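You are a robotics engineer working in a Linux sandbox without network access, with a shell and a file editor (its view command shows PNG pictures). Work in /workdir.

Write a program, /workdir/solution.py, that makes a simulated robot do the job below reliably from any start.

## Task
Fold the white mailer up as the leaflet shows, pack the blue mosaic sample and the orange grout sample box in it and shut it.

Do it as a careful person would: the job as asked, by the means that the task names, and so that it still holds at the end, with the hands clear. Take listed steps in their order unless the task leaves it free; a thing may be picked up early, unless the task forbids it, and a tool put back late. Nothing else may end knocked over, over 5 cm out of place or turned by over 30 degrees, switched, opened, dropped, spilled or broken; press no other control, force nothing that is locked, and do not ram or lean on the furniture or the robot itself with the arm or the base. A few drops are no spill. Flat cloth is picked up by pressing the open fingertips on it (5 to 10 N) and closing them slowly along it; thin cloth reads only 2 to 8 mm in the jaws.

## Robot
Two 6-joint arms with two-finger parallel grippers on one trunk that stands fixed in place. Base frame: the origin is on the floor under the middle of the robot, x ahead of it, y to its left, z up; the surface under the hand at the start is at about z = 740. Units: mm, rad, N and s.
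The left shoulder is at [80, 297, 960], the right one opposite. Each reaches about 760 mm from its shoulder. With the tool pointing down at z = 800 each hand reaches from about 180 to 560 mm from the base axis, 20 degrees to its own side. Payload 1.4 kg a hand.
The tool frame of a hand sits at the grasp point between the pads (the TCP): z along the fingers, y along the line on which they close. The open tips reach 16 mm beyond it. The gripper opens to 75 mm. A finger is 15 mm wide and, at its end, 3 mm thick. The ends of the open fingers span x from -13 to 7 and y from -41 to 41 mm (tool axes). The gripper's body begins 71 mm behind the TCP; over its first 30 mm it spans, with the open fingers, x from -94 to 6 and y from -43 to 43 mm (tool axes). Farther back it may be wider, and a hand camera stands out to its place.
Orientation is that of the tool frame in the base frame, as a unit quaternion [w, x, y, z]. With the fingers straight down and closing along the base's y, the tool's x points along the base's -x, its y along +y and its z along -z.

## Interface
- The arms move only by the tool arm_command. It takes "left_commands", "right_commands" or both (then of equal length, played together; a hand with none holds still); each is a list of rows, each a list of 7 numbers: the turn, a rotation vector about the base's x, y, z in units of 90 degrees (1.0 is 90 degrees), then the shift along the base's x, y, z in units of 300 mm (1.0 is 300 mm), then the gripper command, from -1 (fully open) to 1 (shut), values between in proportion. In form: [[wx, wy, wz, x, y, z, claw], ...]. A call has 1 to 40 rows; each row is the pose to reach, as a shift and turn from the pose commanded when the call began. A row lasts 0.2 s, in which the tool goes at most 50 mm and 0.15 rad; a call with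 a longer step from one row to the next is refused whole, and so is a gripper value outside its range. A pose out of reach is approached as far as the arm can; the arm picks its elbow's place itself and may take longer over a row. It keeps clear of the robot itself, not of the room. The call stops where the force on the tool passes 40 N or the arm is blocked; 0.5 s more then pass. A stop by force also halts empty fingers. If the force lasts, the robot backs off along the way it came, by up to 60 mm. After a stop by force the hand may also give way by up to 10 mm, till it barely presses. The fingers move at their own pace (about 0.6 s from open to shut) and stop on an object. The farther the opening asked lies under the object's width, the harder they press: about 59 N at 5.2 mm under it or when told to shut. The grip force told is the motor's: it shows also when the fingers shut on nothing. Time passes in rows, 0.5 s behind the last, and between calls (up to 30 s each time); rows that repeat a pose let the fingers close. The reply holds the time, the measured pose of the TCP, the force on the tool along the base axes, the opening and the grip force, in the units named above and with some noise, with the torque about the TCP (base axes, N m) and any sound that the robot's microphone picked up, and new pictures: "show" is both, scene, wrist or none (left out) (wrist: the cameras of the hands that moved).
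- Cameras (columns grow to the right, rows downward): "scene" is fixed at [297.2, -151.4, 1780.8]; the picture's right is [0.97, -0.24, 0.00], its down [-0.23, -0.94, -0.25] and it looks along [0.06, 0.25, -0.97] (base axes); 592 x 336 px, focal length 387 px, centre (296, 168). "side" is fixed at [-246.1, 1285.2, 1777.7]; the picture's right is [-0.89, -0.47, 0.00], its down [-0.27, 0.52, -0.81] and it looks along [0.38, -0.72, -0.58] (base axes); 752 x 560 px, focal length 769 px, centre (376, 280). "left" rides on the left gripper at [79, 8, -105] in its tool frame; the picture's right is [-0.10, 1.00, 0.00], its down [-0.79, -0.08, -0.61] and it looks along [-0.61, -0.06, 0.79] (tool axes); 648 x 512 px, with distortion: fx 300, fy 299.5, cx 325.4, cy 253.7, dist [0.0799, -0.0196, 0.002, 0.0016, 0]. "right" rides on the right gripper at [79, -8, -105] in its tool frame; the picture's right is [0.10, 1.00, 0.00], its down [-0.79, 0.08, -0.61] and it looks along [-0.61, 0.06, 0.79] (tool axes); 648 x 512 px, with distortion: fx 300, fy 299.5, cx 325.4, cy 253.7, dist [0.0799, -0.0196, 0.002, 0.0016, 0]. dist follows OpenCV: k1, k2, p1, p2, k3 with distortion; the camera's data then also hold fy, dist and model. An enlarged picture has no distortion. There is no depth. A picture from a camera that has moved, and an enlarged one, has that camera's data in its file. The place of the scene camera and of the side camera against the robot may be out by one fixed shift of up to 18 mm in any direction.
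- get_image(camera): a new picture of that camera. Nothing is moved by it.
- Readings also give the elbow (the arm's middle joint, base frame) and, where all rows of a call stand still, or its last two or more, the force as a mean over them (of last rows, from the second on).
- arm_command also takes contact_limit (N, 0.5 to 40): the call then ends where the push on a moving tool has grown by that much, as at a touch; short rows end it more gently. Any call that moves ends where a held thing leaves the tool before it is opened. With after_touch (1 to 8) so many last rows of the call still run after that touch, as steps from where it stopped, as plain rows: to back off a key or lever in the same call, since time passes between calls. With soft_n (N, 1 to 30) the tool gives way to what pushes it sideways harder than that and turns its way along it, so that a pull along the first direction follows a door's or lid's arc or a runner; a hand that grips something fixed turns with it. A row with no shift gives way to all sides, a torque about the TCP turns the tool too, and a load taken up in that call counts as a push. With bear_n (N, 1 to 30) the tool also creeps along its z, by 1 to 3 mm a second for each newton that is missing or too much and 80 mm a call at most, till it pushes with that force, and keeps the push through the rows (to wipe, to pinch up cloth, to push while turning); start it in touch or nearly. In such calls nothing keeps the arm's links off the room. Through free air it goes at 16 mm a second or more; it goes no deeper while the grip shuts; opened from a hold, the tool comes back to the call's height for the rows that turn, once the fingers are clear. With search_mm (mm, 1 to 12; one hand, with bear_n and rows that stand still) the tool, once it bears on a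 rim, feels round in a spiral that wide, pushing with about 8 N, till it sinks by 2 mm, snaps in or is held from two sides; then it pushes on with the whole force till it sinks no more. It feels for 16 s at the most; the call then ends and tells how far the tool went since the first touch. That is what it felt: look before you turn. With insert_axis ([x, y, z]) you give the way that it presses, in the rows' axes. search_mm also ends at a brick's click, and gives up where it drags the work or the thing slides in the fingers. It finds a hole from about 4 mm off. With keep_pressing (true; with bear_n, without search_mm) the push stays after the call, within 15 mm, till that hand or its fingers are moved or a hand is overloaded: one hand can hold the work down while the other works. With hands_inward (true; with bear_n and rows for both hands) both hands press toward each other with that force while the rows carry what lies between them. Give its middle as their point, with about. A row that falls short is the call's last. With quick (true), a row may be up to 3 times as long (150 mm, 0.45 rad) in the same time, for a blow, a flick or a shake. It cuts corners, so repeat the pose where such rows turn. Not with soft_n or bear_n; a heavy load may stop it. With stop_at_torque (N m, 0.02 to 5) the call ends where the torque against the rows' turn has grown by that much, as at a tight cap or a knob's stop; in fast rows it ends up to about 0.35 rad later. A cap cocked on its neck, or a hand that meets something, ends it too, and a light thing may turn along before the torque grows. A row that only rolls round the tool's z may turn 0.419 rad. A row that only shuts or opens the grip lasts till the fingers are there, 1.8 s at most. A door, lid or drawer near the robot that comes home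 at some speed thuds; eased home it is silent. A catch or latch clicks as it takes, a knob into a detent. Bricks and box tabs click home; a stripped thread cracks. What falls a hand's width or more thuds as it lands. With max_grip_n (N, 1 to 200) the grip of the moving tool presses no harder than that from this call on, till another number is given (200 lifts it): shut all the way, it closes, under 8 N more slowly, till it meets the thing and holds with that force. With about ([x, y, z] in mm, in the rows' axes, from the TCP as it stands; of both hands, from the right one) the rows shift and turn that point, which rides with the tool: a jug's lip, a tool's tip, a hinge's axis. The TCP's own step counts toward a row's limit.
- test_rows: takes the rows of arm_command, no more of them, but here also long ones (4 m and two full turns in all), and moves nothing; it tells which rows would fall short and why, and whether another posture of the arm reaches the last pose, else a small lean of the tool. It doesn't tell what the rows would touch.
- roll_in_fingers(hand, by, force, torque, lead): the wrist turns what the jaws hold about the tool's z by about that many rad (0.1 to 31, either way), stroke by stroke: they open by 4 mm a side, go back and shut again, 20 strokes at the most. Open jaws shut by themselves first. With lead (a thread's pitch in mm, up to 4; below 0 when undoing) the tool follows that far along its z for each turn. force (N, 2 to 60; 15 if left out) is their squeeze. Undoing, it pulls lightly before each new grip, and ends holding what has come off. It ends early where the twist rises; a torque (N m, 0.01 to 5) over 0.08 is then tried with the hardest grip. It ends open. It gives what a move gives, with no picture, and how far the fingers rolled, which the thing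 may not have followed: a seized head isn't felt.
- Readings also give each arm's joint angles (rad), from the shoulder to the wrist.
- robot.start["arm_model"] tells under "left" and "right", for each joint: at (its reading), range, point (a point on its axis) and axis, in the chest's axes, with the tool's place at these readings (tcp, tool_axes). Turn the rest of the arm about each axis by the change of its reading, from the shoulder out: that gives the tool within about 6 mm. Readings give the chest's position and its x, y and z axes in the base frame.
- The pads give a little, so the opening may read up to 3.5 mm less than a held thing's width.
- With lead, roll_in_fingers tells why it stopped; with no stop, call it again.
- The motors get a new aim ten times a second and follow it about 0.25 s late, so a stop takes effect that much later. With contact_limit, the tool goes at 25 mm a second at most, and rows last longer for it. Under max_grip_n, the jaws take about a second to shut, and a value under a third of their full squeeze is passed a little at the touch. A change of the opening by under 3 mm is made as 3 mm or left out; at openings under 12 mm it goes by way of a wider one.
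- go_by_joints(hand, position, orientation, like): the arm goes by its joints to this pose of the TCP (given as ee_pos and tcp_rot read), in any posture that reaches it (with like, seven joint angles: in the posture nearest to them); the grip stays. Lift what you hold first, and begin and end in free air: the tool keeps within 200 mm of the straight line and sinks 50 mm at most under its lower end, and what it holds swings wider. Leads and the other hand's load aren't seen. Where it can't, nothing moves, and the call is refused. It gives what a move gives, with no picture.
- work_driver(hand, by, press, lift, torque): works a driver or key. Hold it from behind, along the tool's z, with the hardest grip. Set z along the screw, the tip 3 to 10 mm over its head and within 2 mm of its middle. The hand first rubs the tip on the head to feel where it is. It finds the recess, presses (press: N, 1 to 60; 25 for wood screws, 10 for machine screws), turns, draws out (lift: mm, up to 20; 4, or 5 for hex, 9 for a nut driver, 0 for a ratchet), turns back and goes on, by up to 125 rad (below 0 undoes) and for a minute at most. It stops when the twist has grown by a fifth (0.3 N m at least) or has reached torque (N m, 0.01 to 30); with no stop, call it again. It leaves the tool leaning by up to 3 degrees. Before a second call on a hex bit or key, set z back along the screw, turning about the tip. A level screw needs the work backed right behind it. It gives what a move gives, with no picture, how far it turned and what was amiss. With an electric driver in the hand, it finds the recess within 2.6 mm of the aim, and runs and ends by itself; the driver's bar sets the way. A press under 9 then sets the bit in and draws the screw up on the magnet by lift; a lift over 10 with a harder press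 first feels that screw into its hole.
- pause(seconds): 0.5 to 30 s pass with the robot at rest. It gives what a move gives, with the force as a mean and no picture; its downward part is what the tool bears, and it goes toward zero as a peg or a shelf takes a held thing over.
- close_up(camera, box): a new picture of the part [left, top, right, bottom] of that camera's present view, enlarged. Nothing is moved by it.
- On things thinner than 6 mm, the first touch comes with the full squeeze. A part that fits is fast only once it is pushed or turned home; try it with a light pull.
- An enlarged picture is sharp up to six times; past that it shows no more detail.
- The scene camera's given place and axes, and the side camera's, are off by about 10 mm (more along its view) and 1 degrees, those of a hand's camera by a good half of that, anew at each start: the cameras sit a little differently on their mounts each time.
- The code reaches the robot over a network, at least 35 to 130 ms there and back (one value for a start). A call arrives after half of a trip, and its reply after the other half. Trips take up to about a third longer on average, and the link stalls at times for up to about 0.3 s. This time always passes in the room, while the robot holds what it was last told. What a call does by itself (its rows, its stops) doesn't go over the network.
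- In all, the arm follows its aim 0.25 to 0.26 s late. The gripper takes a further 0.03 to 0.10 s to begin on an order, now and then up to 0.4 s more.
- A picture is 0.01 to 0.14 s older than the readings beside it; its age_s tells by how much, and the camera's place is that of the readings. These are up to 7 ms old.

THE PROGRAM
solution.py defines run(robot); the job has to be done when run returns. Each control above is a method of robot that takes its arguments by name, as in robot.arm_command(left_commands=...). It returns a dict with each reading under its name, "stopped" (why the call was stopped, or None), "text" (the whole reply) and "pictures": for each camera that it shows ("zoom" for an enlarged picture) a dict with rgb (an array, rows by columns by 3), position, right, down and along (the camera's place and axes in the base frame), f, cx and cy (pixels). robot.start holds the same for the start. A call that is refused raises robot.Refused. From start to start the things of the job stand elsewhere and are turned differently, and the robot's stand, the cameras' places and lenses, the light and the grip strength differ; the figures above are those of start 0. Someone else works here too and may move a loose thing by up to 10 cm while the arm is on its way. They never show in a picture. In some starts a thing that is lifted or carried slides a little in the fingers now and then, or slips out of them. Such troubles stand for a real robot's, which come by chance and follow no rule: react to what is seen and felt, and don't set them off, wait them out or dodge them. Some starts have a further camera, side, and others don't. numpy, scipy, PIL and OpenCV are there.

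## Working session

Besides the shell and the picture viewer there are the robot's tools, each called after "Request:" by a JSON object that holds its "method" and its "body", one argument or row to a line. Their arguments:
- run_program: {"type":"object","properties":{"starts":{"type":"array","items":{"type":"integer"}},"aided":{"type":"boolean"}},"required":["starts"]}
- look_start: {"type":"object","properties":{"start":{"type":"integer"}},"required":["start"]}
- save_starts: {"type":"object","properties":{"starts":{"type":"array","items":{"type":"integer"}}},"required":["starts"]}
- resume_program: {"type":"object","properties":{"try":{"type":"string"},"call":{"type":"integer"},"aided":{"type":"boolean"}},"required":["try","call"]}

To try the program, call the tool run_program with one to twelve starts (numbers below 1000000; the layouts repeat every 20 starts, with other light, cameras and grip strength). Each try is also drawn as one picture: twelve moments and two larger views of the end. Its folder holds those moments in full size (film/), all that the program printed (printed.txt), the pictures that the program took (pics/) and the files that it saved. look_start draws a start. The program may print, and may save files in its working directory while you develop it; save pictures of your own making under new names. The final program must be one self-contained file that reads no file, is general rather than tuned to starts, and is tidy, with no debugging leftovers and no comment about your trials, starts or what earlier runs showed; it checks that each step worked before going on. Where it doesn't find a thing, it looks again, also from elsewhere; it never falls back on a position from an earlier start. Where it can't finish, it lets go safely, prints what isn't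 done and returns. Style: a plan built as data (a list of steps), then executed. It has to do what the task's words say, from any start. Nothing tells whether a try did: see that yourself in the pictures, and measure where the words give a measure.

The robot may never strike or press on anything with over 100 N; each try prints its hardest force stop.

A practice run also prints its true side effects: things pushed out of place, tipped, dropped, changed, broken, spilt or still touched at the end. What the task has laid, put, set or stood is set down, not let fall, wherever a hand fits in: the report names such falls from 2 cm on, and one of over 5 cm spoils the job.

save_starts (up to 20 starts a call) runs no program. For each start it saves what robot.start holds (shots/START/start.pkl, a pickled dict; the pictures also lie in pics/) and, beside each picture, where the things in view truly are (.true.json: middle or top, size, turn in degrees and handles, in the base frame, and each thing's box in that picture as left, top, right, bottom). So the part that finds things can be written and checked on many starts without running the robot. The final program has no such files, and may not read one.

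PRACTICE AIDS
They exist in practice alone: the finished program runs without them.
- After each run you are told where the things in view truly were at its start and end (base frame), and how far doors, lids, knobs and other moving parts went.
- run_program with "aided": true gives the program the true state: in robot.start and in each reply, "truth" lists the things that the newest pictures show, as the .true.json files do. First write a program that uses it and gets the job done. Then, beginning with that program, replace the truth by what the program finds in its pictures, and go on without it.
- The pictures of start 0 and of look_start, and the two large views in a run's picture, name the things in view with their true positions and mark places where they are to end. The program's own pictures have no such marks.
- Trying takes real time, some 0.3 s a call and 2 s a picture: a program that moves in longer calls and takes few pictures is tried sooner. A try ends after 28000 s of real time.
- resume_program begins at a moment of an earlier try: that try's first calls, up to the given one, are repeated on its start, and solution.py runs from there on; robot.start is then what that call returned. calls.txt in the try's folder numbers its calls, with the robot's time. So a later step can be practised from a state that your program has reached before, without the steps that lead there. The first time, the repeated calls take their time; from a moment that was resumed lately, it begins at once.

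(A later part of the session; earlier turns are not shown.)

```bash
cd /workdir/dev; cat job.py eyes.py
```

```text
# ---------------------------------------------------------------- moving among the things

OTHER = {"left": "right", "right": "left"}
SIGN = {"left": 1, "right": -1, "back": 1, "front": -1}
PARK = {"left": vec(0.9, -0.1, 1.5, 1.3, 0, 0), "right": vec(-0.9, -0.1, 1.5, 1.3, 0, 0)}
DEPTH = np.r_[-FINGER[:, 2], -FINGER[:, 2], np.full(len(PALM) + 18, 200.0)]
NO_PUSH = np.zeros(6)


def wrench(*loads):
    """The push of forces that act at offsets from the middle of the fingertips."""
    return np.r_[sum(f for _, f in loads), sum(cross(r, f) for r, f in loads)]


class Mover(Rig):
    """The robot with what it knows of the things on the table and of what its hands hold."""

    def __init__(self, robot):
        super().__init__(robot)
        self.mailer, self.samples, self.leaflet, self.board = Mailer((370, 130, 0)), {}, math.inf, None
        self.held = self.flap_hold = self.load = None
        self.dice = np.random.default_rng(0)

    def balls(self, side, q=None, jaws=None):
        hand = self.hands[side]
        q = hand.q if q is None else q
        return arm_balls(side, q + hand.drift(q, hand.error), hand.gap if jaws is None else jaws)

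    def rooms(self, side, q, jaws, frames, other, touching=()):
        """The room that each ball of an arm has to each thing."""
        balls = self.balls(side, q, jaws)
        P, r = balls[:, :3], balls[:, 3]
        rooms = {"table": P[:, 2] - TABLE - r,
                 "trunk": trunk_room(balls),
                 "leaflet": (self.leaflet - P[:, 0]) * 0.8 + (P[:, 2] - TABLE) * 0.6 - r}
        if self.board is not None:
            rooms["samples"] = block_distance(P, self.board - (90, 70, 50), self.board + (90, 70, 0)) - r
        if other is not None:
            rooms["other arm"] = (cdist(P, other[:, :3]) - other[:, 3]).min(1) - r - 15
        rooms.update({name: panel_distance(name, frame_, P) - r for name, frame_ in frames.items()})
        return {name: room + 1000 * (DEPTH < 200) if name in touching else room for name, room in rooms.items()}

    def margin(self, side, tip, R, jaws, mailer, touching=(), other=None):
        """How safely a hand can work in this pose, in mm; parts near the fingertips need less room."""
        q = self.hands[side].posture(tip, R)
        if slack(q) < 0:
            return -100 + 100 * max(slack(q), -1), "reach"
        scale, deep = np.clip(80 / DEPTH, 1, 4), DEPTH > 12
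        rooms = self.rooms(side, q, jaws, mailer.frames(), other, touching)
        bend = math.pi + math.atan2(60, 245) - q[2], q[2] - 0.6
        return min((100 * min(slack(q), *bend), "reach"), *(((room * scale)[deep].min(), name) for name, room in rooms.items()))

    def choose(self, side, options, poses, touching=(), enough=18):
        """The first option whose poses (tip, axes, jaws, mailer) leave enough room, else the roomiest."""
        best, other = (-1e9, None, None), self.balls(OTHER[side])
        for option in options:
            worst = (1e9, None)
            for pose in poses(*option):
                worst = min(worst, self.margin(side, *pose, touching, other))
                if worst[0] <= best[0]:
                    break
            if worst[0] > best[0]:
                best = (*worst, option)
            if best[0] >= enough:
                break
        if best[0] < -6:
            raise Trouble("the %s hand has no room to work (%s)" % (side, best[1]))
        self.chosen = best  #dev
        return best[2]

    def route(self, side, goal, jaws):
        """Postures that lead to the goal through free air."""
        hand, frames, other = self.hands[side], self.mailer.frames(), self.balls(OTHER[side])
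        reach = vec(450, 450, 400, 260, 190, 110)

        def room(q):
            return min(r.min() for r in self.rooms(side, q, jaws, frames, other).values())

        def length(a, b):
            return np.linalg.norm((b - a) * reach)

        ends = [(q, room(q) - 2) for q in (hand.q, goal)]

        def free(a, b, wanted):
            t, total = 0.0, length(a, b) + 1e-6
            while t < 1:
                q = a + t * (b - a)
                spare = room(q) - min(wanted, *(r + 0.03 * length(q, end) for end, r in ends))
                if spare < 0:
                    return False
                t += max(8, 0.8 * spare) / total
            return True

        for wanted in (28, 18, 10):
            if free(hand.q, goal, wanted):
                return [goal]
            shares, spreads = self.dice.uniform(-0.1, 1.1, (260, 1)), self.dice.uniform(0.1, 0.7, (260, 1))
            vias = hand.q + shares * (goal - hand.q) + spreads * (self.dice.normal(size=(260, 6)) * 0.6 + (0, -0.4, -0.5, 0, 0, 0))
            vias = sorted(np.clip(vias, Q_MIN + 0.15, Q_MAX - 0.15), key=lambda q: length(hand.q, q) + length(q, goal))
            firsts, lasts = [], []
            for q in (q for q in vias if q[2] > 0.7 and room(q) > wanted):
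                first, last = free(hand.q, q, wanted), free(q, goal, wanted)
                if first and last:
                    return [q, goal]
                for way in [[q, b] for b in lasts[:6] if first] + [[a, q] for a in firsts[:6] if last]:
                    if free(*way, wanted):
                        return way + [goal]
                firsts, lasts = firsts + [q] * first, lasts + [q] * last
        raise Trouble("the %s hand finds no free way" % side)

    def fly(self, side, tip, R, jaws, **options):
        q = self.hands[side].posture(tip, R)
        if slack(q) < 0:
            raise Trouble("the %s hand cannot reach %s" % (side, np.round(tip)))
        self.swing(side, self.route(side, q, max(jaws, self.hands[side].gap)), jaws, **options)
        self.hands[side].goal = tip, R

    def is_parked(self, side):
        return np.abs(self.hands[side].q - PARK[side]).max() < 0.1

    def park(self, side):
        if not self.is_parked(side):
            self.swing(side, self.route(side, PARK[side], self.hands[side].gap))

    def go(self, side, *stops, **options):
        self.move({side: stops}, **options)

    def wait(self, seconds):
        self.call("pause", seconds=seconds)

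    def let_go(self, side, jaws, back):
        """Opens the jaws where they stand and draws the hand back by that vector."""
        self.anchor(side)
        self.go(side, (None, None, jaws, NO_PUSH), rest=2)
        hand = self.hands[side]
        tip, R = hand.goal
        ends = [(tip + back, rot(share * cross(R[:, 2], DOWN)) @ R) for share in (0, 0.15, 0.3, 0.5)]
        self.go(side, next((end for end in ends if slack(hand.posture(*end)) > 0.03), (tip + back / 3, R)), step=20, rest=0)

    def withdraw(self, side):
        """Takes the hand off whatever it touches and parks it; a sample in it is set down first."""
        hand = self.hands[side]
        if self.load and self.load[0] == side and not hand.is_free():
            self.anchor(side)
            self.touch(side, DOWN, 150, step=3)
        rooms = self.rooms(side, hand.q, hand.gap, self.mailer.frames(), None)
        if not hand.is_free() or min(room.min() for room in rooms.values()) < 15:
            self.let_go(side, min(hand.gap + 14 * (hand.gap > 0.8), WIDE), 70 * unit(0.5 * UP - hand.pose()[1][:, 2]))
        self.forget(side)
        self.park(side)

    def forget(self, side):
        """Notes that this hand holds nothing any more."""
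        self.held, self.flap_hold, self.load = (None if hold and hold[0] == side else hold for hold in (self.held, self.flap_hold, self.load))

    def carry(self, side, name, pose=None):
        """Notes how the hand holds a wall, so that its readings tell where the mailer is."""
        (tip, R), (F, t) = pose or self.hands[side].pose(), self.mailer.frames()[name]
        self.held = side, name, R.T @ F, R.T @ (t - tip)

    def feel(self):
        """Updates the mailer's place from the hand that holds it."""
        side, name, F, t = self.held
        tip, R = self.hands[side].pose()
        _, point, way, _ = PANELS[name]
        F, t, hinge, along = R @ F, tip + R @ t, vec(*point, 1.5), cross(UP, vec(*way, 0))
        heading = math.degrees(math.atan2(cross(along, F @ along)[2], along @ F @ along))
        place = vec(*(F @ hinge + t - rz(heading) @ hinge)[:2], heading)
        angle = Crease(Mailer(place), name).angle_of(F @ vec(*way, 0))
        self.mailer = self.mailer.but({name: angle} if name == "front" else {}, place=place)
        return self.mailer

    def holding(self, mailer, press=0.0):
        """The holding hand's stop for that state of the mailer, bearing on the wall's foot with press, or with less near the trunk."""
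        side, name, F0, t0 = self.held
        (F, t), crease = mailer.frames()[name], Crease(mailer, name)
        R = F @ F0.T
        tip = t - R @ t0
        spring = np.r_[0, 0, 0, cross(crease.out, UP) * crease.stiffness * 40 * (name == "front")]
        q, bearing = self.hands[side].posture(tip, R), wrench((crease.at(0.7 * crease.locate(tip)[0], 0) - tip, DOWN))
        while press > 3 and slack(q) > 0 and trunk_room(arm_balls(side, q + lead_for(side, q, press * bearing + spring), 0)).min() < 0:
            press -= 1.5
        return tip, R, None, press * bearing + spring


# ---------------------------------------------------------------- looking

class Bench(Mover):
    """Keeps what is known of the things up to date from the pictures."""

    def __init__(self, robot):
        super().__init__(robot)
        self.cameras = {name: pic for name, pic in robot.start["pictures"].items() if name not in SHOULDER}
        self.corrections, self.attempt = {}, 0

    def covers(self, own=None):
        return np.vstack([cover(s, h.q + h.drift(h.q, h.error), h.gap, 2 if s == own else 7) for s, h in self.hands.items()])

    def view(self, name, pic):
        """A picture just taken by that camera, as a view."""
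        if name in SHOULDER:
            return View(pic, *self.hands[name].camera(), self.covers(name), 1.2)
        shift, turn = self.corrections.get(name, (0, np.eye(3)))
        return View(pic, pic["position"] + shift, turn @ axes_of(pic), self.covers(), 2 if name in self.corrections else 4, dark_parts(pic))

    def wrist_view(self, side):
        return self.view(side, self.call("get_image", camera=side)["pictures"][side])

    def fixed_view(self, name, point, span):
        """An enlarged view that takes in so many mm round the point."""
        whole = self.view(name, self.cameras[name])
        half = whole.size / 2 * min(1, whole.pic["f"] * span / np.linalg.norm(point - whole.eye) / whole.size.min())
        middle = np.clip(whole.pixels(point), half, whole.size - half)
        box = [int(v) for v in (*(middle - half), *(middle + half))]
        return self.view(name, self.call("close_up", camera=name, box=box)["pictures"]["zoom"])

    def vantage(self, side, target, rate, far=265):
        """Takes a free hand to where its camera has the view of the target that rate(view) likes best."""
        hand, other, options = self.hands[side], self.balls(OTHER[side]), []
        offset, lens = hand.lens(hand.error)
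        for around, slant, roll, share in self.dice.uniform((0, 0, 0, 0.85), (360, 45, 360, 1.15), (600, 4)):
            way = rz(around) @ ry(slant) @ UP
            eye, R = target + way * far * share, frame(-way, (cosd(roll), sind(roll), 0)) @ ry(14.5)
            tip = eye - R @ offset
            if len(options) < 25 and R[2, 2] < -0.6 and self.margin(side, tip, R, hand.gap, self.mailer, (), other)[0] > 22:
                q = hand.posture(tip, R)
                balls = np.vstack([cover(side, q + hand.drift(q, hand.error), hand.gap, 2), other])
                options.append((rate(View(hand.pic, eye, R @ lens, balls, 1.2)), tip, R))
        if not options:
            raise Trouble("the %s hand finds no place to look from" % side)
        self.fly(side, *max(options, key=lambda option: option[0])[1:], hand.gap)
        return self.wrist_view(side)

    def inspect(self, side, fit, limits):
        """A view from where the doubts that are too great shrink most."""
        def rate(view):
            _, _, _, J = BLANK.leverage(view, fit.state)
            information = fit.information + BLANK.information(view, J, np.full(len(J), 0.3))[0]
            return -(np.diag(np.linalg.inv(information)) / limits ** 2).sum()

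        return self.vantage(side, mailer_of(fit.state).at(15, 0, 60), rate)

    def look(self, expect=(), moved=4.0, visits=(0, 2), rivals=()):
        """Finds the mailer anew; expect holds the likely angles of the creases that were just worked, rivals other such sets.

        A free hand goes to look from nearby while the pictures leave a doubt; visits are the least and the most times for that."""
        known = self.feel() if self.held else self.mailer
        doubted = [name for name in expect if not name.endswith("top")]
        limits = vec(2.5, 2.5, 1, *[4.5 if name in doubted else math.inf for name in NAMES[1:]])
        free = sorted((side for side, hand in self.hands.items() if hand.is_free()), key=self.is_parked)
        views = [self.fixed_view(name, self.mailer.at(40, 0, 70), 480) for name in self.corrections]
        views += [self.wrist_view(side) for side in free + ([self.load[0]] if self.load else []) if not self.is_parked(side)]
        for visit in range(visits[1] + 1):
            fit = max((BLANK.explain(views, state_of(known.but(angles)), moved, doubted) for angles in (expect, *rivals)), key=lambda fit: fit.merit)
            if not free or visit == visits[1] or (visit >= visits[0] and fit.seen(least=40) and (fit.doubt < limits).all()):
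                break
            views.append(self.inspect(free[0], fit, limits))
        self.looked(views, state_of(known.but(expect)), moved, expect, fit)  #dev
        self.mailer = mailer_of(fit.state) if fit.seen(least=25) else known.but(expect)
        if self.held:
            (tip, R), level = self.hands[self.held[0]].pose(), self.holding(known)[:2]
            lifted = tip[2] > level[0][2] + 5 or np.linalg.norm(rotvec(R @ level[1].T)) > 0.1
            self.carry(*self.held[:2], level if lifted else None)
        elif free and visits[1] and not fit.seen(least=25):
            raise Trouble("the mailer is not seen")

    def approach(self, side, tip, R, jaws, **options):
        """Flies to a pose by the mailer and makes sure that it still lies where it was."""
        self.fly(side, tip, R, jaws, **options)
        if not self.held:
            before = self.mailer.place
            self.look(visits=(0, 0))
            if np.linalg.norm((self.mailer.place - before) * (1, 1, 2)) > 12:
                raise Trouble("the mailer has been moved")

    def seek_sample(self, side, name, middle):
        """Seeks a sample round that point, and then farther off."""
        kind = SAMPLES[name]
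        kind.screen = self.mailer
        for shift in (0, 0, -150, 150):
            target = middle + vec(0, shift, 0)
            views = [self.vantage(side, target, lambda view: -np.linalg.norm((view.eye - target)[:2]), 340)]
            fit = kind.search(views + [self.fixed_view(camera, target, 450) for camera in self.corrections], target)
            self.spotted(name, views, target, fit)  #dev
            if fit.seen(least=45, share=0.6):
                self.samples[name] = fit.state
                return
        raise Trouble("the %s is not seen" % name)

    def spot_sample(self, side, name, prior, rise=1.5):
        """Where the hand's camera shows a sample that should be near the prior, and within rise mm of its height; or None."""
        kind, view = SAMPLES[name], self.wrist_view(side)
        kind.screen = self.mailer
        fit = kind.fit([view], prior, 15, 8, rise)
        self.spotted(name, [view], prior, fit)  #dev
        return fit.state if fit.seen(least=18, share=0.5) else None


# ---------------------------------------------------------------- getting to know the scene

def blank_in(view, near, moved):
    """Where the flat blank seems to lie in this view; or None."""
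    fit = BLANK.fit([view], state_of(Mailer(near)), moved)
    return fit.state[:3] if fit.seen(least=60, share=0.5) else None


def has_moved(view, place):
    """Whether the view shows the flat blank clearly elsewhere."""
    near = BLANK.fit([view], state_of(Mailer(place)), 1)
    far = near if near.seen(share=0.6) else BLANK.fit([view], state_of(Mailer(place)), 45)
    return far.seen(least=40, share=0.5) and far.merit > near.merit + 15 and np.abs(far.state[:3] - place).max() > 4


def find_blank(bench):
    """Seeks the blank with the fixed cameras, then with the hands' cameras."""
    middle = bench.mailer.at(0, 0, 0)
    for name in [*bench.cameras, *SHOULDER]:
        if name in SHOULDER:
            view = bench.vantage(name, middle, lambda view: -np.linalg.norm((view.eye - middle)[:2]), 380)
            bench.park(name)
        else:
            view = bench.fixed_view(name, middle, 900)
        place = blank_in(view, bench.mailer.place, 90)
        if place is not None:
            return place
    raise Trouble("the flat mailer is not seen")


def pose_over_blank(bench, side):
    """A pose, chosen by chance, from which the hand's camera sees much of the blank."""
    mailer, (offset, lens) = bench.mailer, bench.hands[side].mount
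    for x, y, z, pitch, lean, roll in bench.dice.uniform((-90, -130, 65, -40, -35, -100), (90, 130, 125, 25, 35, 100), (3000, 6)):
        tip = mailer.at(x, y, z)
        bearing = math.degrees(math.atan2(*(tip - SHOULDER[side])[1::-1]))
        R = rz(bearing) @ ry(pitch) @ rx(lean) @ rz(roll) @ frame(DOWN, (-1, 0, 0))
        eye, along = tip + R @ offset, R @ lens[:, 2]
        hit = mailer.locate(eye + along * (TABLE - eye[2]) / along[2])
        if along[2] < -0.65 and abs(hit[1]) < 150 and -90 < hit[0] < 200 and bench.margin(side, tip, R, WIDE, mailer)[0] > 15:
            return tip, R
    raise Trouble("the %s hand cannot get over the blank" % side)


def calibrate(bench, _):
    """Finds the blank and learns from its outline how the arms' readings and the cameras' places err."""
    for side in SHOULDER:
        bench.park(side)
    first = find_blank(bench)
    bench.mailer, bench.corrections = Mailer(first), {}
    if math.isinf(bench.leaflet):
        bench.leaflet = max(bench.mailer.at(319, y, 0)[0] for y in (-80, 80))
    shots, watched = {}, blank_in(bench.fixed_view("scene", bench.mailer.at(90, 0, 0), 620), first, 20)
    for side in ("right", "left"):
        for _ in range(20):
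            bench.fly(side, *pose_over_blank(bench, side), WIDE)
            if watched is not None and has_moved(bench.fixed_view("scene", bench.mailer.at(90, 0, 0), 620), watched):
                raise Trouble("the blank has been moved")
            view = bench.wrist_view(side)
            view.doubt = 8
            seeming = BLANK.home_in([view], state_of(bench.mailer), 60 if len(shots.get(side, ())) < 3 else 20, 8)
            shot = shot_of(bench.hands[side], view.pic, seeming)
            if shot:
                shots.setdefault(side, []).append(shot)
                bench.mailer = Mailer(adjust(bench, shots, bench.mailer.place))
            bench.shot(side, shot)  #dev
            if len(shots.get(side, ())) == 8:
                break
        else:
            raise Trouble("the %s camera does not see the blank" % side)
        bench.park(side)
    bench.leaflet += bench.mailer.place[0] - first[0]
    for name in bench.cameras:
        view = bench.fixed_view(name, bench.mailer.at(90, 0, 0), 620)
        seeming = blank_in(view, bench.mailer.place, 25)
        if seeming is not None:
            bench.corrections[name] = correction(view.pic, seeming, bench.mailer.place)
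    bench.look()


def find_samples(bench, side):
    for name in SAMPLES:
        bench.seek_sample(side, name, vec(380, 190 * SIGN[side], TABLE + 10))
    bench.board = np.mean([state[[0, 1, 3]] for state in bench.samples.values()], 0) + 20 * UP
```

```bash
cd /workdir/dev; cat close.py plan.py
```

```text
# ---------------------------------------------------------------- packing and shutting

LEAN = -25


class Grasp:
    """How a hand holds a sample by its long sides: how far its tips lie ahead of the middle and over the foot, and its lean."""

    def __init__(self, lean):
        self.ahead, self.over, self.lean = -8.0, 6.5, lean

    def pose(self, state, lift=0.0, pitch=0.0, roll=0.0):
        """The hand's pose for a sample that lies as in state, lifted and with its far end pitched up."""
        spot = Mailer(state[:3])
        return spot.at(self.ahead, 0, state[3] - TABLE + self.over + lift), spot.axes(self.lean - pitch, roll, 180)

    def state(self, tip, R):
        heading = math.degrees(math.atan2(-R[0, 1], R[1, 1]))
        return vec(*(tip - rz(heading) @ vec(self.ahead, 0, 0))[:2], heading, tip[2] - self.over)


def is_packed(bench, name):
    """Whether the sample lies on its part of the floor, clear of the tuck flap and the wings."""
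    kind, state = SAMPLES[name], bench.samples[name]
    x, y, z = bench.mailer.locate(state[[0, 1, 3]])
    reach = np.abs(rz(state[2] - bench.mailer.place[2])) @ kind.size / 2
    return x - reach[0] > -60 and x + reach[0] < 67 and abs(y - kind.across) < 15 and z < 12


def pick(bench, side, name):
    """Takes a sample, if there is room with the lean that the hand needs later under the lid."""
    hand, kind, state = bench.hands[side], SAMPLES[name], bench.samples[name]
    jaws = kind.size[1] + 17
    ways = sorted((0, 180, -180), key=lambda turn: abs(state[2] + turn - 60))
    lean, roll, turn = bench.choose(side, product((LEAN, -10, 5), (0, 8, -8), ways), lambda lean, roll, turn: [
        (*Grasp(lean).pose(state + (0, 0, turn, 0), lift, 0, roll), jaws, bench.mailer) for lift in (0, 30, 60)], ("samples", "floor"), 6)
    grasp = Grasp(lean)
    bench.fly(side, *grasp.pose(state + (0, 0, turn, 0), 60, 0, roll), jaws)
    seen = bench.spot_sample(side, name, state)
    if seen is None:
        raise Trouble("the %s is not where it was" % name)
    state = bench.samples[name] = seen + (0, 0, turn, 0)
    for lift, step in ((22, 20), (0, 8)):
        bench.go(side, grasp.pose(state, lift, 0, roll), step=step)
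        bench.settle(side)
    bench.go(side, (None, None, 0), rest=5, max_grip_n=kind.grip)
    bench.note("sample grip", side)  #dev
    if abs(hand.gap - kind.size[1]) > 5:
        raise Trouble("the %s is not between the fingers" % name)
    bench.load = side, grasp
    bring(bench, side, name, grasp.pose(state, 25, 0, roll))


def bring(bench, side, name, *poses, step=25):
    """Carries the sample through these poses of the hand."""
    hand, kind = bench.hands[side], SAMPLES[name]
    try:
        bench.go(side, *[(*pose, None, kind.weight * UP) for pose in poses], step=step, tries=0)
    finally:
        bench.samples[name] = bench.load[1].state(*hand.pose())
    if abs(hand.gap - kind.size[1]) > 6:
        raise Trouble("the %s has slipped out" % name)


def pack(bench, side, name):
    """Carries a sample low up to the mailer, lifts it over the wall and sets it down on the floor."""
    kind = SAMPLES[name]

    def spot(x, y, z):
        return vec(*bench.mailer.at(x, y, 0)[:2], bench.mailer.place[2], TABLE + z)

    if not bench.load:
        if bench.attempt:
            bench.seek_sample(side, name, vec(*bench.samples[name][:2], TABLE + 8))
        if is_packed(bench, name):
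            return
        pick(bench, side, name)
    grasp, (x, y, heading, height) = bench.load[1], bench.samples[name]
    pitch, lever = grasp.lean - LEAN, kind.size[0] / 2 + grasp.ahead
    clear = 78 + lever * sind(pitch)
    if bench.mailer.locate(vec(x, y, 0))[1] < -150:
        bring(bench, side, name, grasp.pose(spot(0, -195, height - TABLE + 5)), grasp.pose(spot(-10, -170, clear), 0, pitch))
    else:
        bring(bench, side, name, grasp.pose(vec(x, y, heading, TABLE + clear), 0, pitch))
    bench.look(visits=(0, 0))
    bring(bench, side, name, *[grasp.pose(spot(x, kind.across, clear), 0, pitch) for x in (-15, 4)])
    seen = None if pitch else bench.spot_sample(side, name, bench.samples[name])
    if seen is not None:
        slid = bench.samples[name] - seen
        back = slid[:2] @ bench.mailer.way(1, 0, 0)[:2]
        grasp.ahead += back * (abs(back) > 4)
        grasp.over += min(slid[3], 8) * (slid[3] > 4)
    bench.note("over the box %s" % vars(grasp), side); bench.truth("over", ["scene"])  #dev

    def resting(angle, lift=0.0):
        """The near end on the floor, the far end still pitched up by that angle."""
        x = 4 - lever + lever * cosd(angle) - grasp.over * sind(angle)
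        return grasp.pose(spot(x, kind.across, CARD + lever * sind(angle)), lift, pitch)

    for lift in (72, 10):
        bring(bench, side, name, resting(pitch, lift), step=15)
        bench.settle(side)
    bench.go(side, (*resting(pitch, -0.5), None, NO_PUSH), step=4, rest=2)
    bench.track(side, [(*resting(a), None, 0.12 * kind.grip * DOWN) for a in np.arange(pitch - 5, -1, -5)], 0.25 * kind.grip, rest=1)
    bench.note("set down", side)  #dev
    bench.let_go(side, kind.size[1] + 12, bench.mailer.way(-12, 0, 85))
    bench.forget(side)
    bench.samples[name] = spot(4, kind.across, CARD)
    seen = bench.spot_sample(side, name, bench.samples[name])
    bench.look()
    if seen is not None:
        bench.samples[name] = seen
    if seen is None or not is_packed(bench, name):
        raise Trouble("the %s does not lie in its place" % name)


def pin_wall(bench, side):
    """Holds the mailer down with the fingertips on top of that side wall."""
    mailer, s = bench.mailer, SIGN[side]
    spot = mailer.at(0, s * 100, 67)
    R = mailer.axes(*bench.choose(side, product((0, -15), (s * 30, s * 38), (180, 180 + s * 30, 180 + s * 60)), lambda *option: [
        (spot, mailer.axes(*option), 0, mailer.but({"lid": a})) for a in (0, 30, 60)], [side + " " + name for name in ("outer", "top", "inner")]))
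    bench.approach(side, spot + 30 * UP, R, 0)
    spot = bench.mailer.at(0, s * 100, 67)
    bench.go(side, (spot + 6 * UP,), step=15)
    bench.settle(side)
    bench.go(side, (spot, None, None, mailer.way(0, -2 * s, -20)), rest=2)
    bench.note("pin", side)  #dev
    if bench.hands[side].pose()[0][2] < spot[2] - 8:
        raise Trouble("the %s wall is not under the fingers" % side)


def fold_wing(bench, side):
    """One finger pushes the wing round while the other backs the lid, so far that the wing springs back only to square."""
    bench.look()
    mailer, name = bench.mailer, side + " wing"
    crease, first = Crease(mailer, name), mailer.angles[name]

    def stop(angle, lean, yaw):
        stage = mailer.but({name: angle})
        forward, inward = crease.ray(90 - yaw), crease.ray(180 - yaw)
        R = frame(sind(lean) * inward - cosd(lean) * crease.along, cosd(lean) * inward + sind(lean) * crease.along)
        pusher = crease.at(199, 40, angle, -2) - forward * np.interp(angle, (40, 100), (3.5, 0))
        gap = max(0, (pusher - crease.origin) @ crease.up + np.interp(angle, (95, 115), (6, 1.5)))
        force = folding(stage, name, 40)
        backing = -min(0, force @ crease.up) * crease.up
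        return pusher - forward * gap / 2, R, gap, wrench((forward * gap / 2, force), (-forward * gap / 2, backing)), stage

    def entry(*option):
        tip, R, gap = stop(first, *option)[:3]
        wider = 10 * (first > 20)
        tip = tip - 13 * crease.ray(first + 90) - wider / 2 * crease.up
        return tip - (45 + wider) * R[:, 2], tip, R, gap + wider

    angles = [a for a in (10, 30, 50, 70, 90, 105, 120, 135, 147, 157) if a > first + 3]
    option = bench.choose(side, product((55, 62, 48), (0, 6, -6, 12)), lambda *option: [
        (tip, R, gap, stage) for tip, R, gap, _, stage in (stop(a, *option) for a in angles[::-2])]
        + [(tip, *entry(*option)[2:], mailer) for tip in entry(*option)[:2]], (name, "lid"), 16)
    outside, behind, R, gap = entry(*option)
    bench.fly(side, outside, R, gap, max_grip_n=200)
    bench.go(side, (behind,), step=20, rest=0)
    bench.track(side, [stop(a, *option)[:4] for a in angles], 2, step=12)
    bench.wait(5)
    bench.note("wing", side); bench.truth("wing", ["scene"])  #dev
    tip, R, gap, _, _ = stop(100, *option)
    bench.go(side, (stop(135, *option)[0], R, stop(135, *option)[2], NO_PUSH), (tip, R, gap + 14), step=12)
    bench.go(side, (tip - 60 * R[:, 2],), step=20, rest=0)
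    bench.look({name: 95})
    if bench.mailer.angles[name] < 86:
        raise Trouble("the %s does not stay in" % name)


def flap_stop(mailer, angle, lid, along, lean, flip, torque=0.0):
    """The stop of a hand that holds the flap at that angle and bears down along the lid."""
    stage = mailer.but({"flap": angle, "lid": lid})
    crease = Crease(stage, "flap")
    tip, twist = crease.at(along, 36, angle), torque * cross(crease.out, crease.up)
    push = wrench((crease.at(along, 0) - tip, -6 * crease.out - crease.up * torque / 124)) + np.r_[0, 0, 0, twist]
    return tip, crease.axes(angle - 90, lean, flip), None, push, stage


def take_flap(bench, side, later=()):
    """Steadies the lid by its tuck flap, with room to turn to the later (flap, lid) angles; a hand that held it before lets go."""
    hand, mailer, s = bench.hands[side], bench.mailer, SIGN[side]
    now, lid = mailer.angles["flap"], mailer.angles["lid"]
    option = bench.choose(side, product((s * 66, s * 73), (s * 62, s * 72, s * 80, s * 88, s * 50), (-1, 1)), lambda *option: [
        (tip - back * R[:, 2], R, CARD, stage) for back in (0, 50)
        for tip, R, _, _, stage in (flap_stop(mailer, *key, *option) for key in [(now, lid), *later * (back == 0)])],
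        ("flap",), 22)
    tip, R = flap_stop(mailer, now, lid, *option)[:2]
    bench.fly(side, tip - 50 * R[:, 2], R, 46)
    bench.go(side, (tip,), step=20)
    bench.settle(side)
    bench.go(side, (None, None, 0), rest=3, max_grip_n=200)
    bench.note("flap grip", side)  #dev
    if hand.gap < 1:
        raise Trouble("the flap is not between the fingers")
    if bench.flap_hold:
        leave_flap(bench, OTHER[side])
    bench.flap_hold = side, option
    bench.go(side, flap_stop(mailer, now, lid, *option)[:4])


def leave_flap(bench, side):
    if bench.flap_hold:
        bench.go(side, (None, None, None, NO_PUSH), rest=0)
        bench.let_go(side, 30, -60 * bench.hands[side].pose()[1][:, 2])
        bench.forget(side)


def fold_flap(bench, side):
    """Turns the tuck flap in the jaws, only so far that it stays springy and holds the lid later."""
    mailer = bench.mailer
    spring, angles = Crease(mailer, "flap").stiffness, [a for a in range(8, 129, 20) if a > mailer.angles["flap"]]
    take_flap(bench, side, [(a, -a / 8) for a in angles[::-2]])
    option = bench.flap_hold[1]
    bench.go(side, *[flap_stop(mailer, a, -a / 8, *option, spring * (17 + 0.4 * a))[:4] for a in angles], step=12, turn=5)
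    bench.wait(6)
    bench.note("flap", side); bench.truth("flap", ["scene"])  #dev
    bench.go(side, *[flap_stop(mailer, a, (60 - a) / 6, *option, spring * (a - 75))[:4] for a in (105, 90, 75)], step=12, turn=5)
    leave_flap(bench, side)
    bench.look({"flap": 75, "lid": -2})
    if bench.mailer.angles["flap"] < 62:
        raise Trouble("the flap does not stay folded")


def astride(mailer, slope, lean):
    """Tool axes with the jaws across the lid's front crease; the finger nearer the robot stands lower by slope degrees."""
    crease = Crease(mailer, "flap")
    return crease.axes(crease.angle_of(mailer.way(cosd(slope), 0, sind(slope))), lean, -1)


def tip_lid(bench, side):
    """Pushes the lid half way down, so that its wings enter and it stays leaning over the mailer."""
    mailer = bench.mailer
    upright = 90 - mailer.angles["back"]

    def stop(angle, lean):
        stage = mailer.but({"lid": angle + upright})
        R = astride(mailer, max(0, angle - 20), lean)
        return tip_on(stage, "lid", 0, 103, R), R, 0, folding(stage, "lid", 103), stage

    first = mailer.angles["lid"] - upright
    angles = [a for a in (8, 16, 24, 32, 40) if a > first] + [48]
    lean, = bench.choose(side, product((-45, -52, -38)), lambda lean: [
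        (tip, R, 0, stage) for tip, R, _, _, stage in (stop(a, lean) for a in (first, *angles))], ("lid", "flap"), 22)
    tip, R = stop(first - 7, lean)[:2]
    bench.fly(side, tip - 55 * R[:, 2], R, 0)
    bench.go(side, (tip,), step=20, rest=0)
    bench.track(side, [stop(a, lean)[:4] for a in angles], 2.5, step=12)
    bench.wait(3)
    bench.go(side, *[(*stop(a, lean)[:3], NO_PUSH) for a in (36, 22)], step=12, rest=0)
    bench.let_go(side, 0, 50 * UP)
    bench.look({"lid": 26 + upright})
    if bench.mailer.angles["lid"] - upright < 15:
        raise Trouble("the lid does not lean over the mailer")


def shut_lid(bench, side):
    """One finger tucks the flap in behind the front wall while the other leads the lid down and then presses it home."""
    hand, mailer = bench.hands[side], bench.mailer
    upright, rest = 90 - mailer.angles["back"], mailer.angles["flap"]

    def stop(lid, flap, press, lean):
        stage = mailer.but({"lid": lid + upright, "flap": 90 if press else flap})
        crease = Crease(stage, "flap")
        reach = 28 if press else np.clip((3 - 36 * cosd(lid + flap)) / cosd(lid), 10, 28)
        first, second = crease.at(0, -reach, 0, -CARD / 2), crease.at(0, 36, flap, -CARD / 2)
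        tucking = crease.ray(flap + 90) * crease.stiffness * min(1.3 * (flap - rest), flap - rest + 8) / 36
        leading = press or max(0, 4 * (lid - start[0]) + 30 - np.linalg.norm(tucking) * (36 + 124 * cosd(flap))) / (124 - reach)
        if press:
            second, tucking = first + mailer.way(-40 * cosd(flap), 0, 40 * sind(flap)), 0 * UP
        R, half = crease.axes(crease.angle_of(second - first) + 180, lean, -1), (second - first) / 2
        push = wrench((-half, crease.up * leading), (half, tucking))
        return first + half + 6 * abs(sind(lean)) * crease.ray(crease.angle_of(half) - 90), R, 2 * np.linalg.norm(half), push, stage

    start = mailer.angles["lid"] - upright, rest, 0
    course = [(start[0] + t * (54 - start[0]), rest + u * (113 - rest), 0) for t, u in ((0.2, 0.24), (0.4, 0.48), (0.6, 0.72), (0.8, 0.9), (1, 1))]
    course += [(59, 114, 0), (64, 114, 0), (68, 108, 0), (71, -20, 3), (75, 0, 3)]
    home = [(82, 10, 4), (88, 12, 5), (90, 12, 10), (90, 12, 16)]
    if start[0] > 70:
        start, course, home = (min(start[0], 88), 10, 3), [], [key for key in home if key[0] >= min(start[0], 90)]
    lean, = bench.choose(side, product((-45, -52, -38)), lambda lean: [
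        (tip, R, gap, stage) for tip, R, gap, _, stage in (stop(*key, lean) for key in [start, *course[::2], *home[::2]])], ("lid", "flap"), 22)
    tip, R, gap, _, _ = stop(*start, lean)
    bench.fly(side, tip + 35 * UP, R, gap + 4)
    bench.go(side, (tip + 8 * UP,), step=15)
    bench.settle(side)
    bench.track(side, [stop(*key, lean)[:4] for key in course[:-2]], 3.5, step=12, rest=1)
    bench.track(side, [stop(*key, lean)[:4] for key in course[-2:] + home], 2, step=12, rest=1)
    bench.wait(8)
    bench.note("lid pressed", side)  #dev
    bench.let_go(side, hand.gap, 60 * UP)
    bench.park(side)
    bench.look({"lid": 90 + upright}, 2, (1, 2))
    if bench.mailer.angles["lid"] - upright < 84:
        raise Trouble("the lid does not stay shut")


# ---------------------------------------------------------------- the plan

# hold: the hand that steadies the mailer during the step, and how it takes hold again should it have lost it.
Step = namedtuple("Step", "text hand action args hold", defaults=((), None))
BY_FRONT, BY_SIDE, BY_PIN = ("right", take_wall), ("left", take_side), ("left", pin_wall)
BLUE, ORANGE = SAMPLES

# Places are (x, y, heading) of the mailer's floor, chosen so that the hands reach what comes next.
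PLAN = [
    Step("find the flat mailer", "left", calibrate),
    Step("find the samples", "right", find_samples),
    Step("lift a back ear", "left", pinch_ear, ("back",)),
    Step("raise the back wall", "left", raise_wall, ("back", 56, (459, 256, -13))),
    Step("crease the back wall", "right", bend_back_wall),
    Step("lift a front ear", "left", pinch_ear, ("front",)),
    Step("raise the front wall", "left", raise_wall, ("front", 42, (400, 235, 10))),
    Step("hold the front wall upright", "right", take_wall, ((400, 225, 0),)),
    Step("fold the left back ear in", "left", fold_ear, ("back",), BY_FRONT),
    Step("fold the left front ear in", "left", fold_ear, ("front",), BY_FRONT),
    Step("stand the back wall upright", "left", stand_back_wall, (), BY_FRONT),
    Step("fold and lock the left side", "left", fold_side, (), BY_FRONT),
    Step("hold the left side", "left", hold_side),
    Step("turn the right ears to the right hand", "left", slide, ((395, 255, -2),), BY_SIDE),
    Step("fold the right back ear in", "right", fold_ear, ("back",), BY_SIDE),
    Step("fold the right front ear in", "right", fold_ear, ("front",), BY_SIDE),
    Step("turn the right side to the right hand", "left", slide, ((400, 235, 17),), BY_SIDE),
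    Step("fold and lock the right side", "right", fold_side, (), BY_SIDE),
    Step("let go of the right side", "right", release),
    Step("slide the mailer to the samples", "left", slide, ((376, 98, 14),), BY_SIDE),
    Step("let go of the left side", "left", release),
    Step("pack the " + BLUE, "right", pack, (BLUE,)),
    Step("pack the " + ORANGE, "right", pack, (ORANGE,)),
    Step("hold the left side", "left", take_side),
    Step("bring the tuck flap within reach", "left", slide, ((400, 215, 10),), BY_SIDE),
    Step("lean the left hand clear of the flap", "left", lean_back, (), BY_SIDE),
    Step("fold the tuck flap", "right", fold_flap, (), BY_SIDE),
    Step("bring the wings within reach", "left", slide, ((374, 100, 5),), BY_SIDE),
    Step("steady the lid from the right", "right", take_flap, (), BY_SIDE),
    Step("let go of the left side", "left", release),
    Step("fold the left wing", "left", fold_wing, (), ("right", take_flap)),
    Step("steady the lid from the left", "left", take_flap),
    Step("fold the right wing", "right", fold_wing, (), ("left", take_flap)),
    Step("let go of the lid", "left", leave_flap),
    Step("hold the mailer down", "left", pin_wall),
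    Step("lead the wings in", "right", tip_lid, (), BY_PIN),
    Step("tuck the flap in and shut the lid", "right", shut_lid, (), BY_PIN),
]
ATTEMPTS = 4


def recover(bench, step):
    """After a trouble: frees the working hand, unless it still carries something, and looks how things stand."""
    hand = bench.hands[step.hand]
    if hand.gap > 1 and not hand.is_free() and (bench.load or step.hold and step.hold[0] == step.hand):
        bench.anchor(step.hand)
    else:
        bench.withdraw(step.hand)
    if bench.corrections:
        bench.look(moved=10)


def prepare(bench, step):
    """Sees that the mailer is held as the step needs it and that an idle hand is out of the way."""
    if step.hold:
        side, take = step.hold
        if bench.hands[side].is_free() or (bench.hands[side].gap < 1 and take is not pin_wall):
            for each in SHOULDER:
                bench.withdraw(each)
            bench.look(moved=10)
            take(bench, side)
    if bench.hands[OTHER[step.hand]].is_free():
        bench.park(OTHER[step.hand])


def perform(bench, step):
    """Tries a step a few times; returns whether it worked."""
    for bench.attempt in range(ATTEMPTS):
        try:
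            if bench.attempt:
                recover(bench, step)
            prepare(bench, step)
            step.action(bench, step.hand, *step.args)
            return True
        except Trouble as trouble:
            print("%s: %s" % (step.text, trouble))
    return False


def run(robot):
    bench, left = Bench(robot), list(PLAN)
    try:
        while left and perform(bench, left[0]):
            del left[0]
    finally:
        for side in sorted(SHOULDER, key=lambda side: not bench.hands[side].is_free()):
            with suppress(Trouble):
                bench.withdraw(side)
        print("Not done: " + "; ".join(step.text for step in left) if left else "The mailer is folded, packed and shut.")
```

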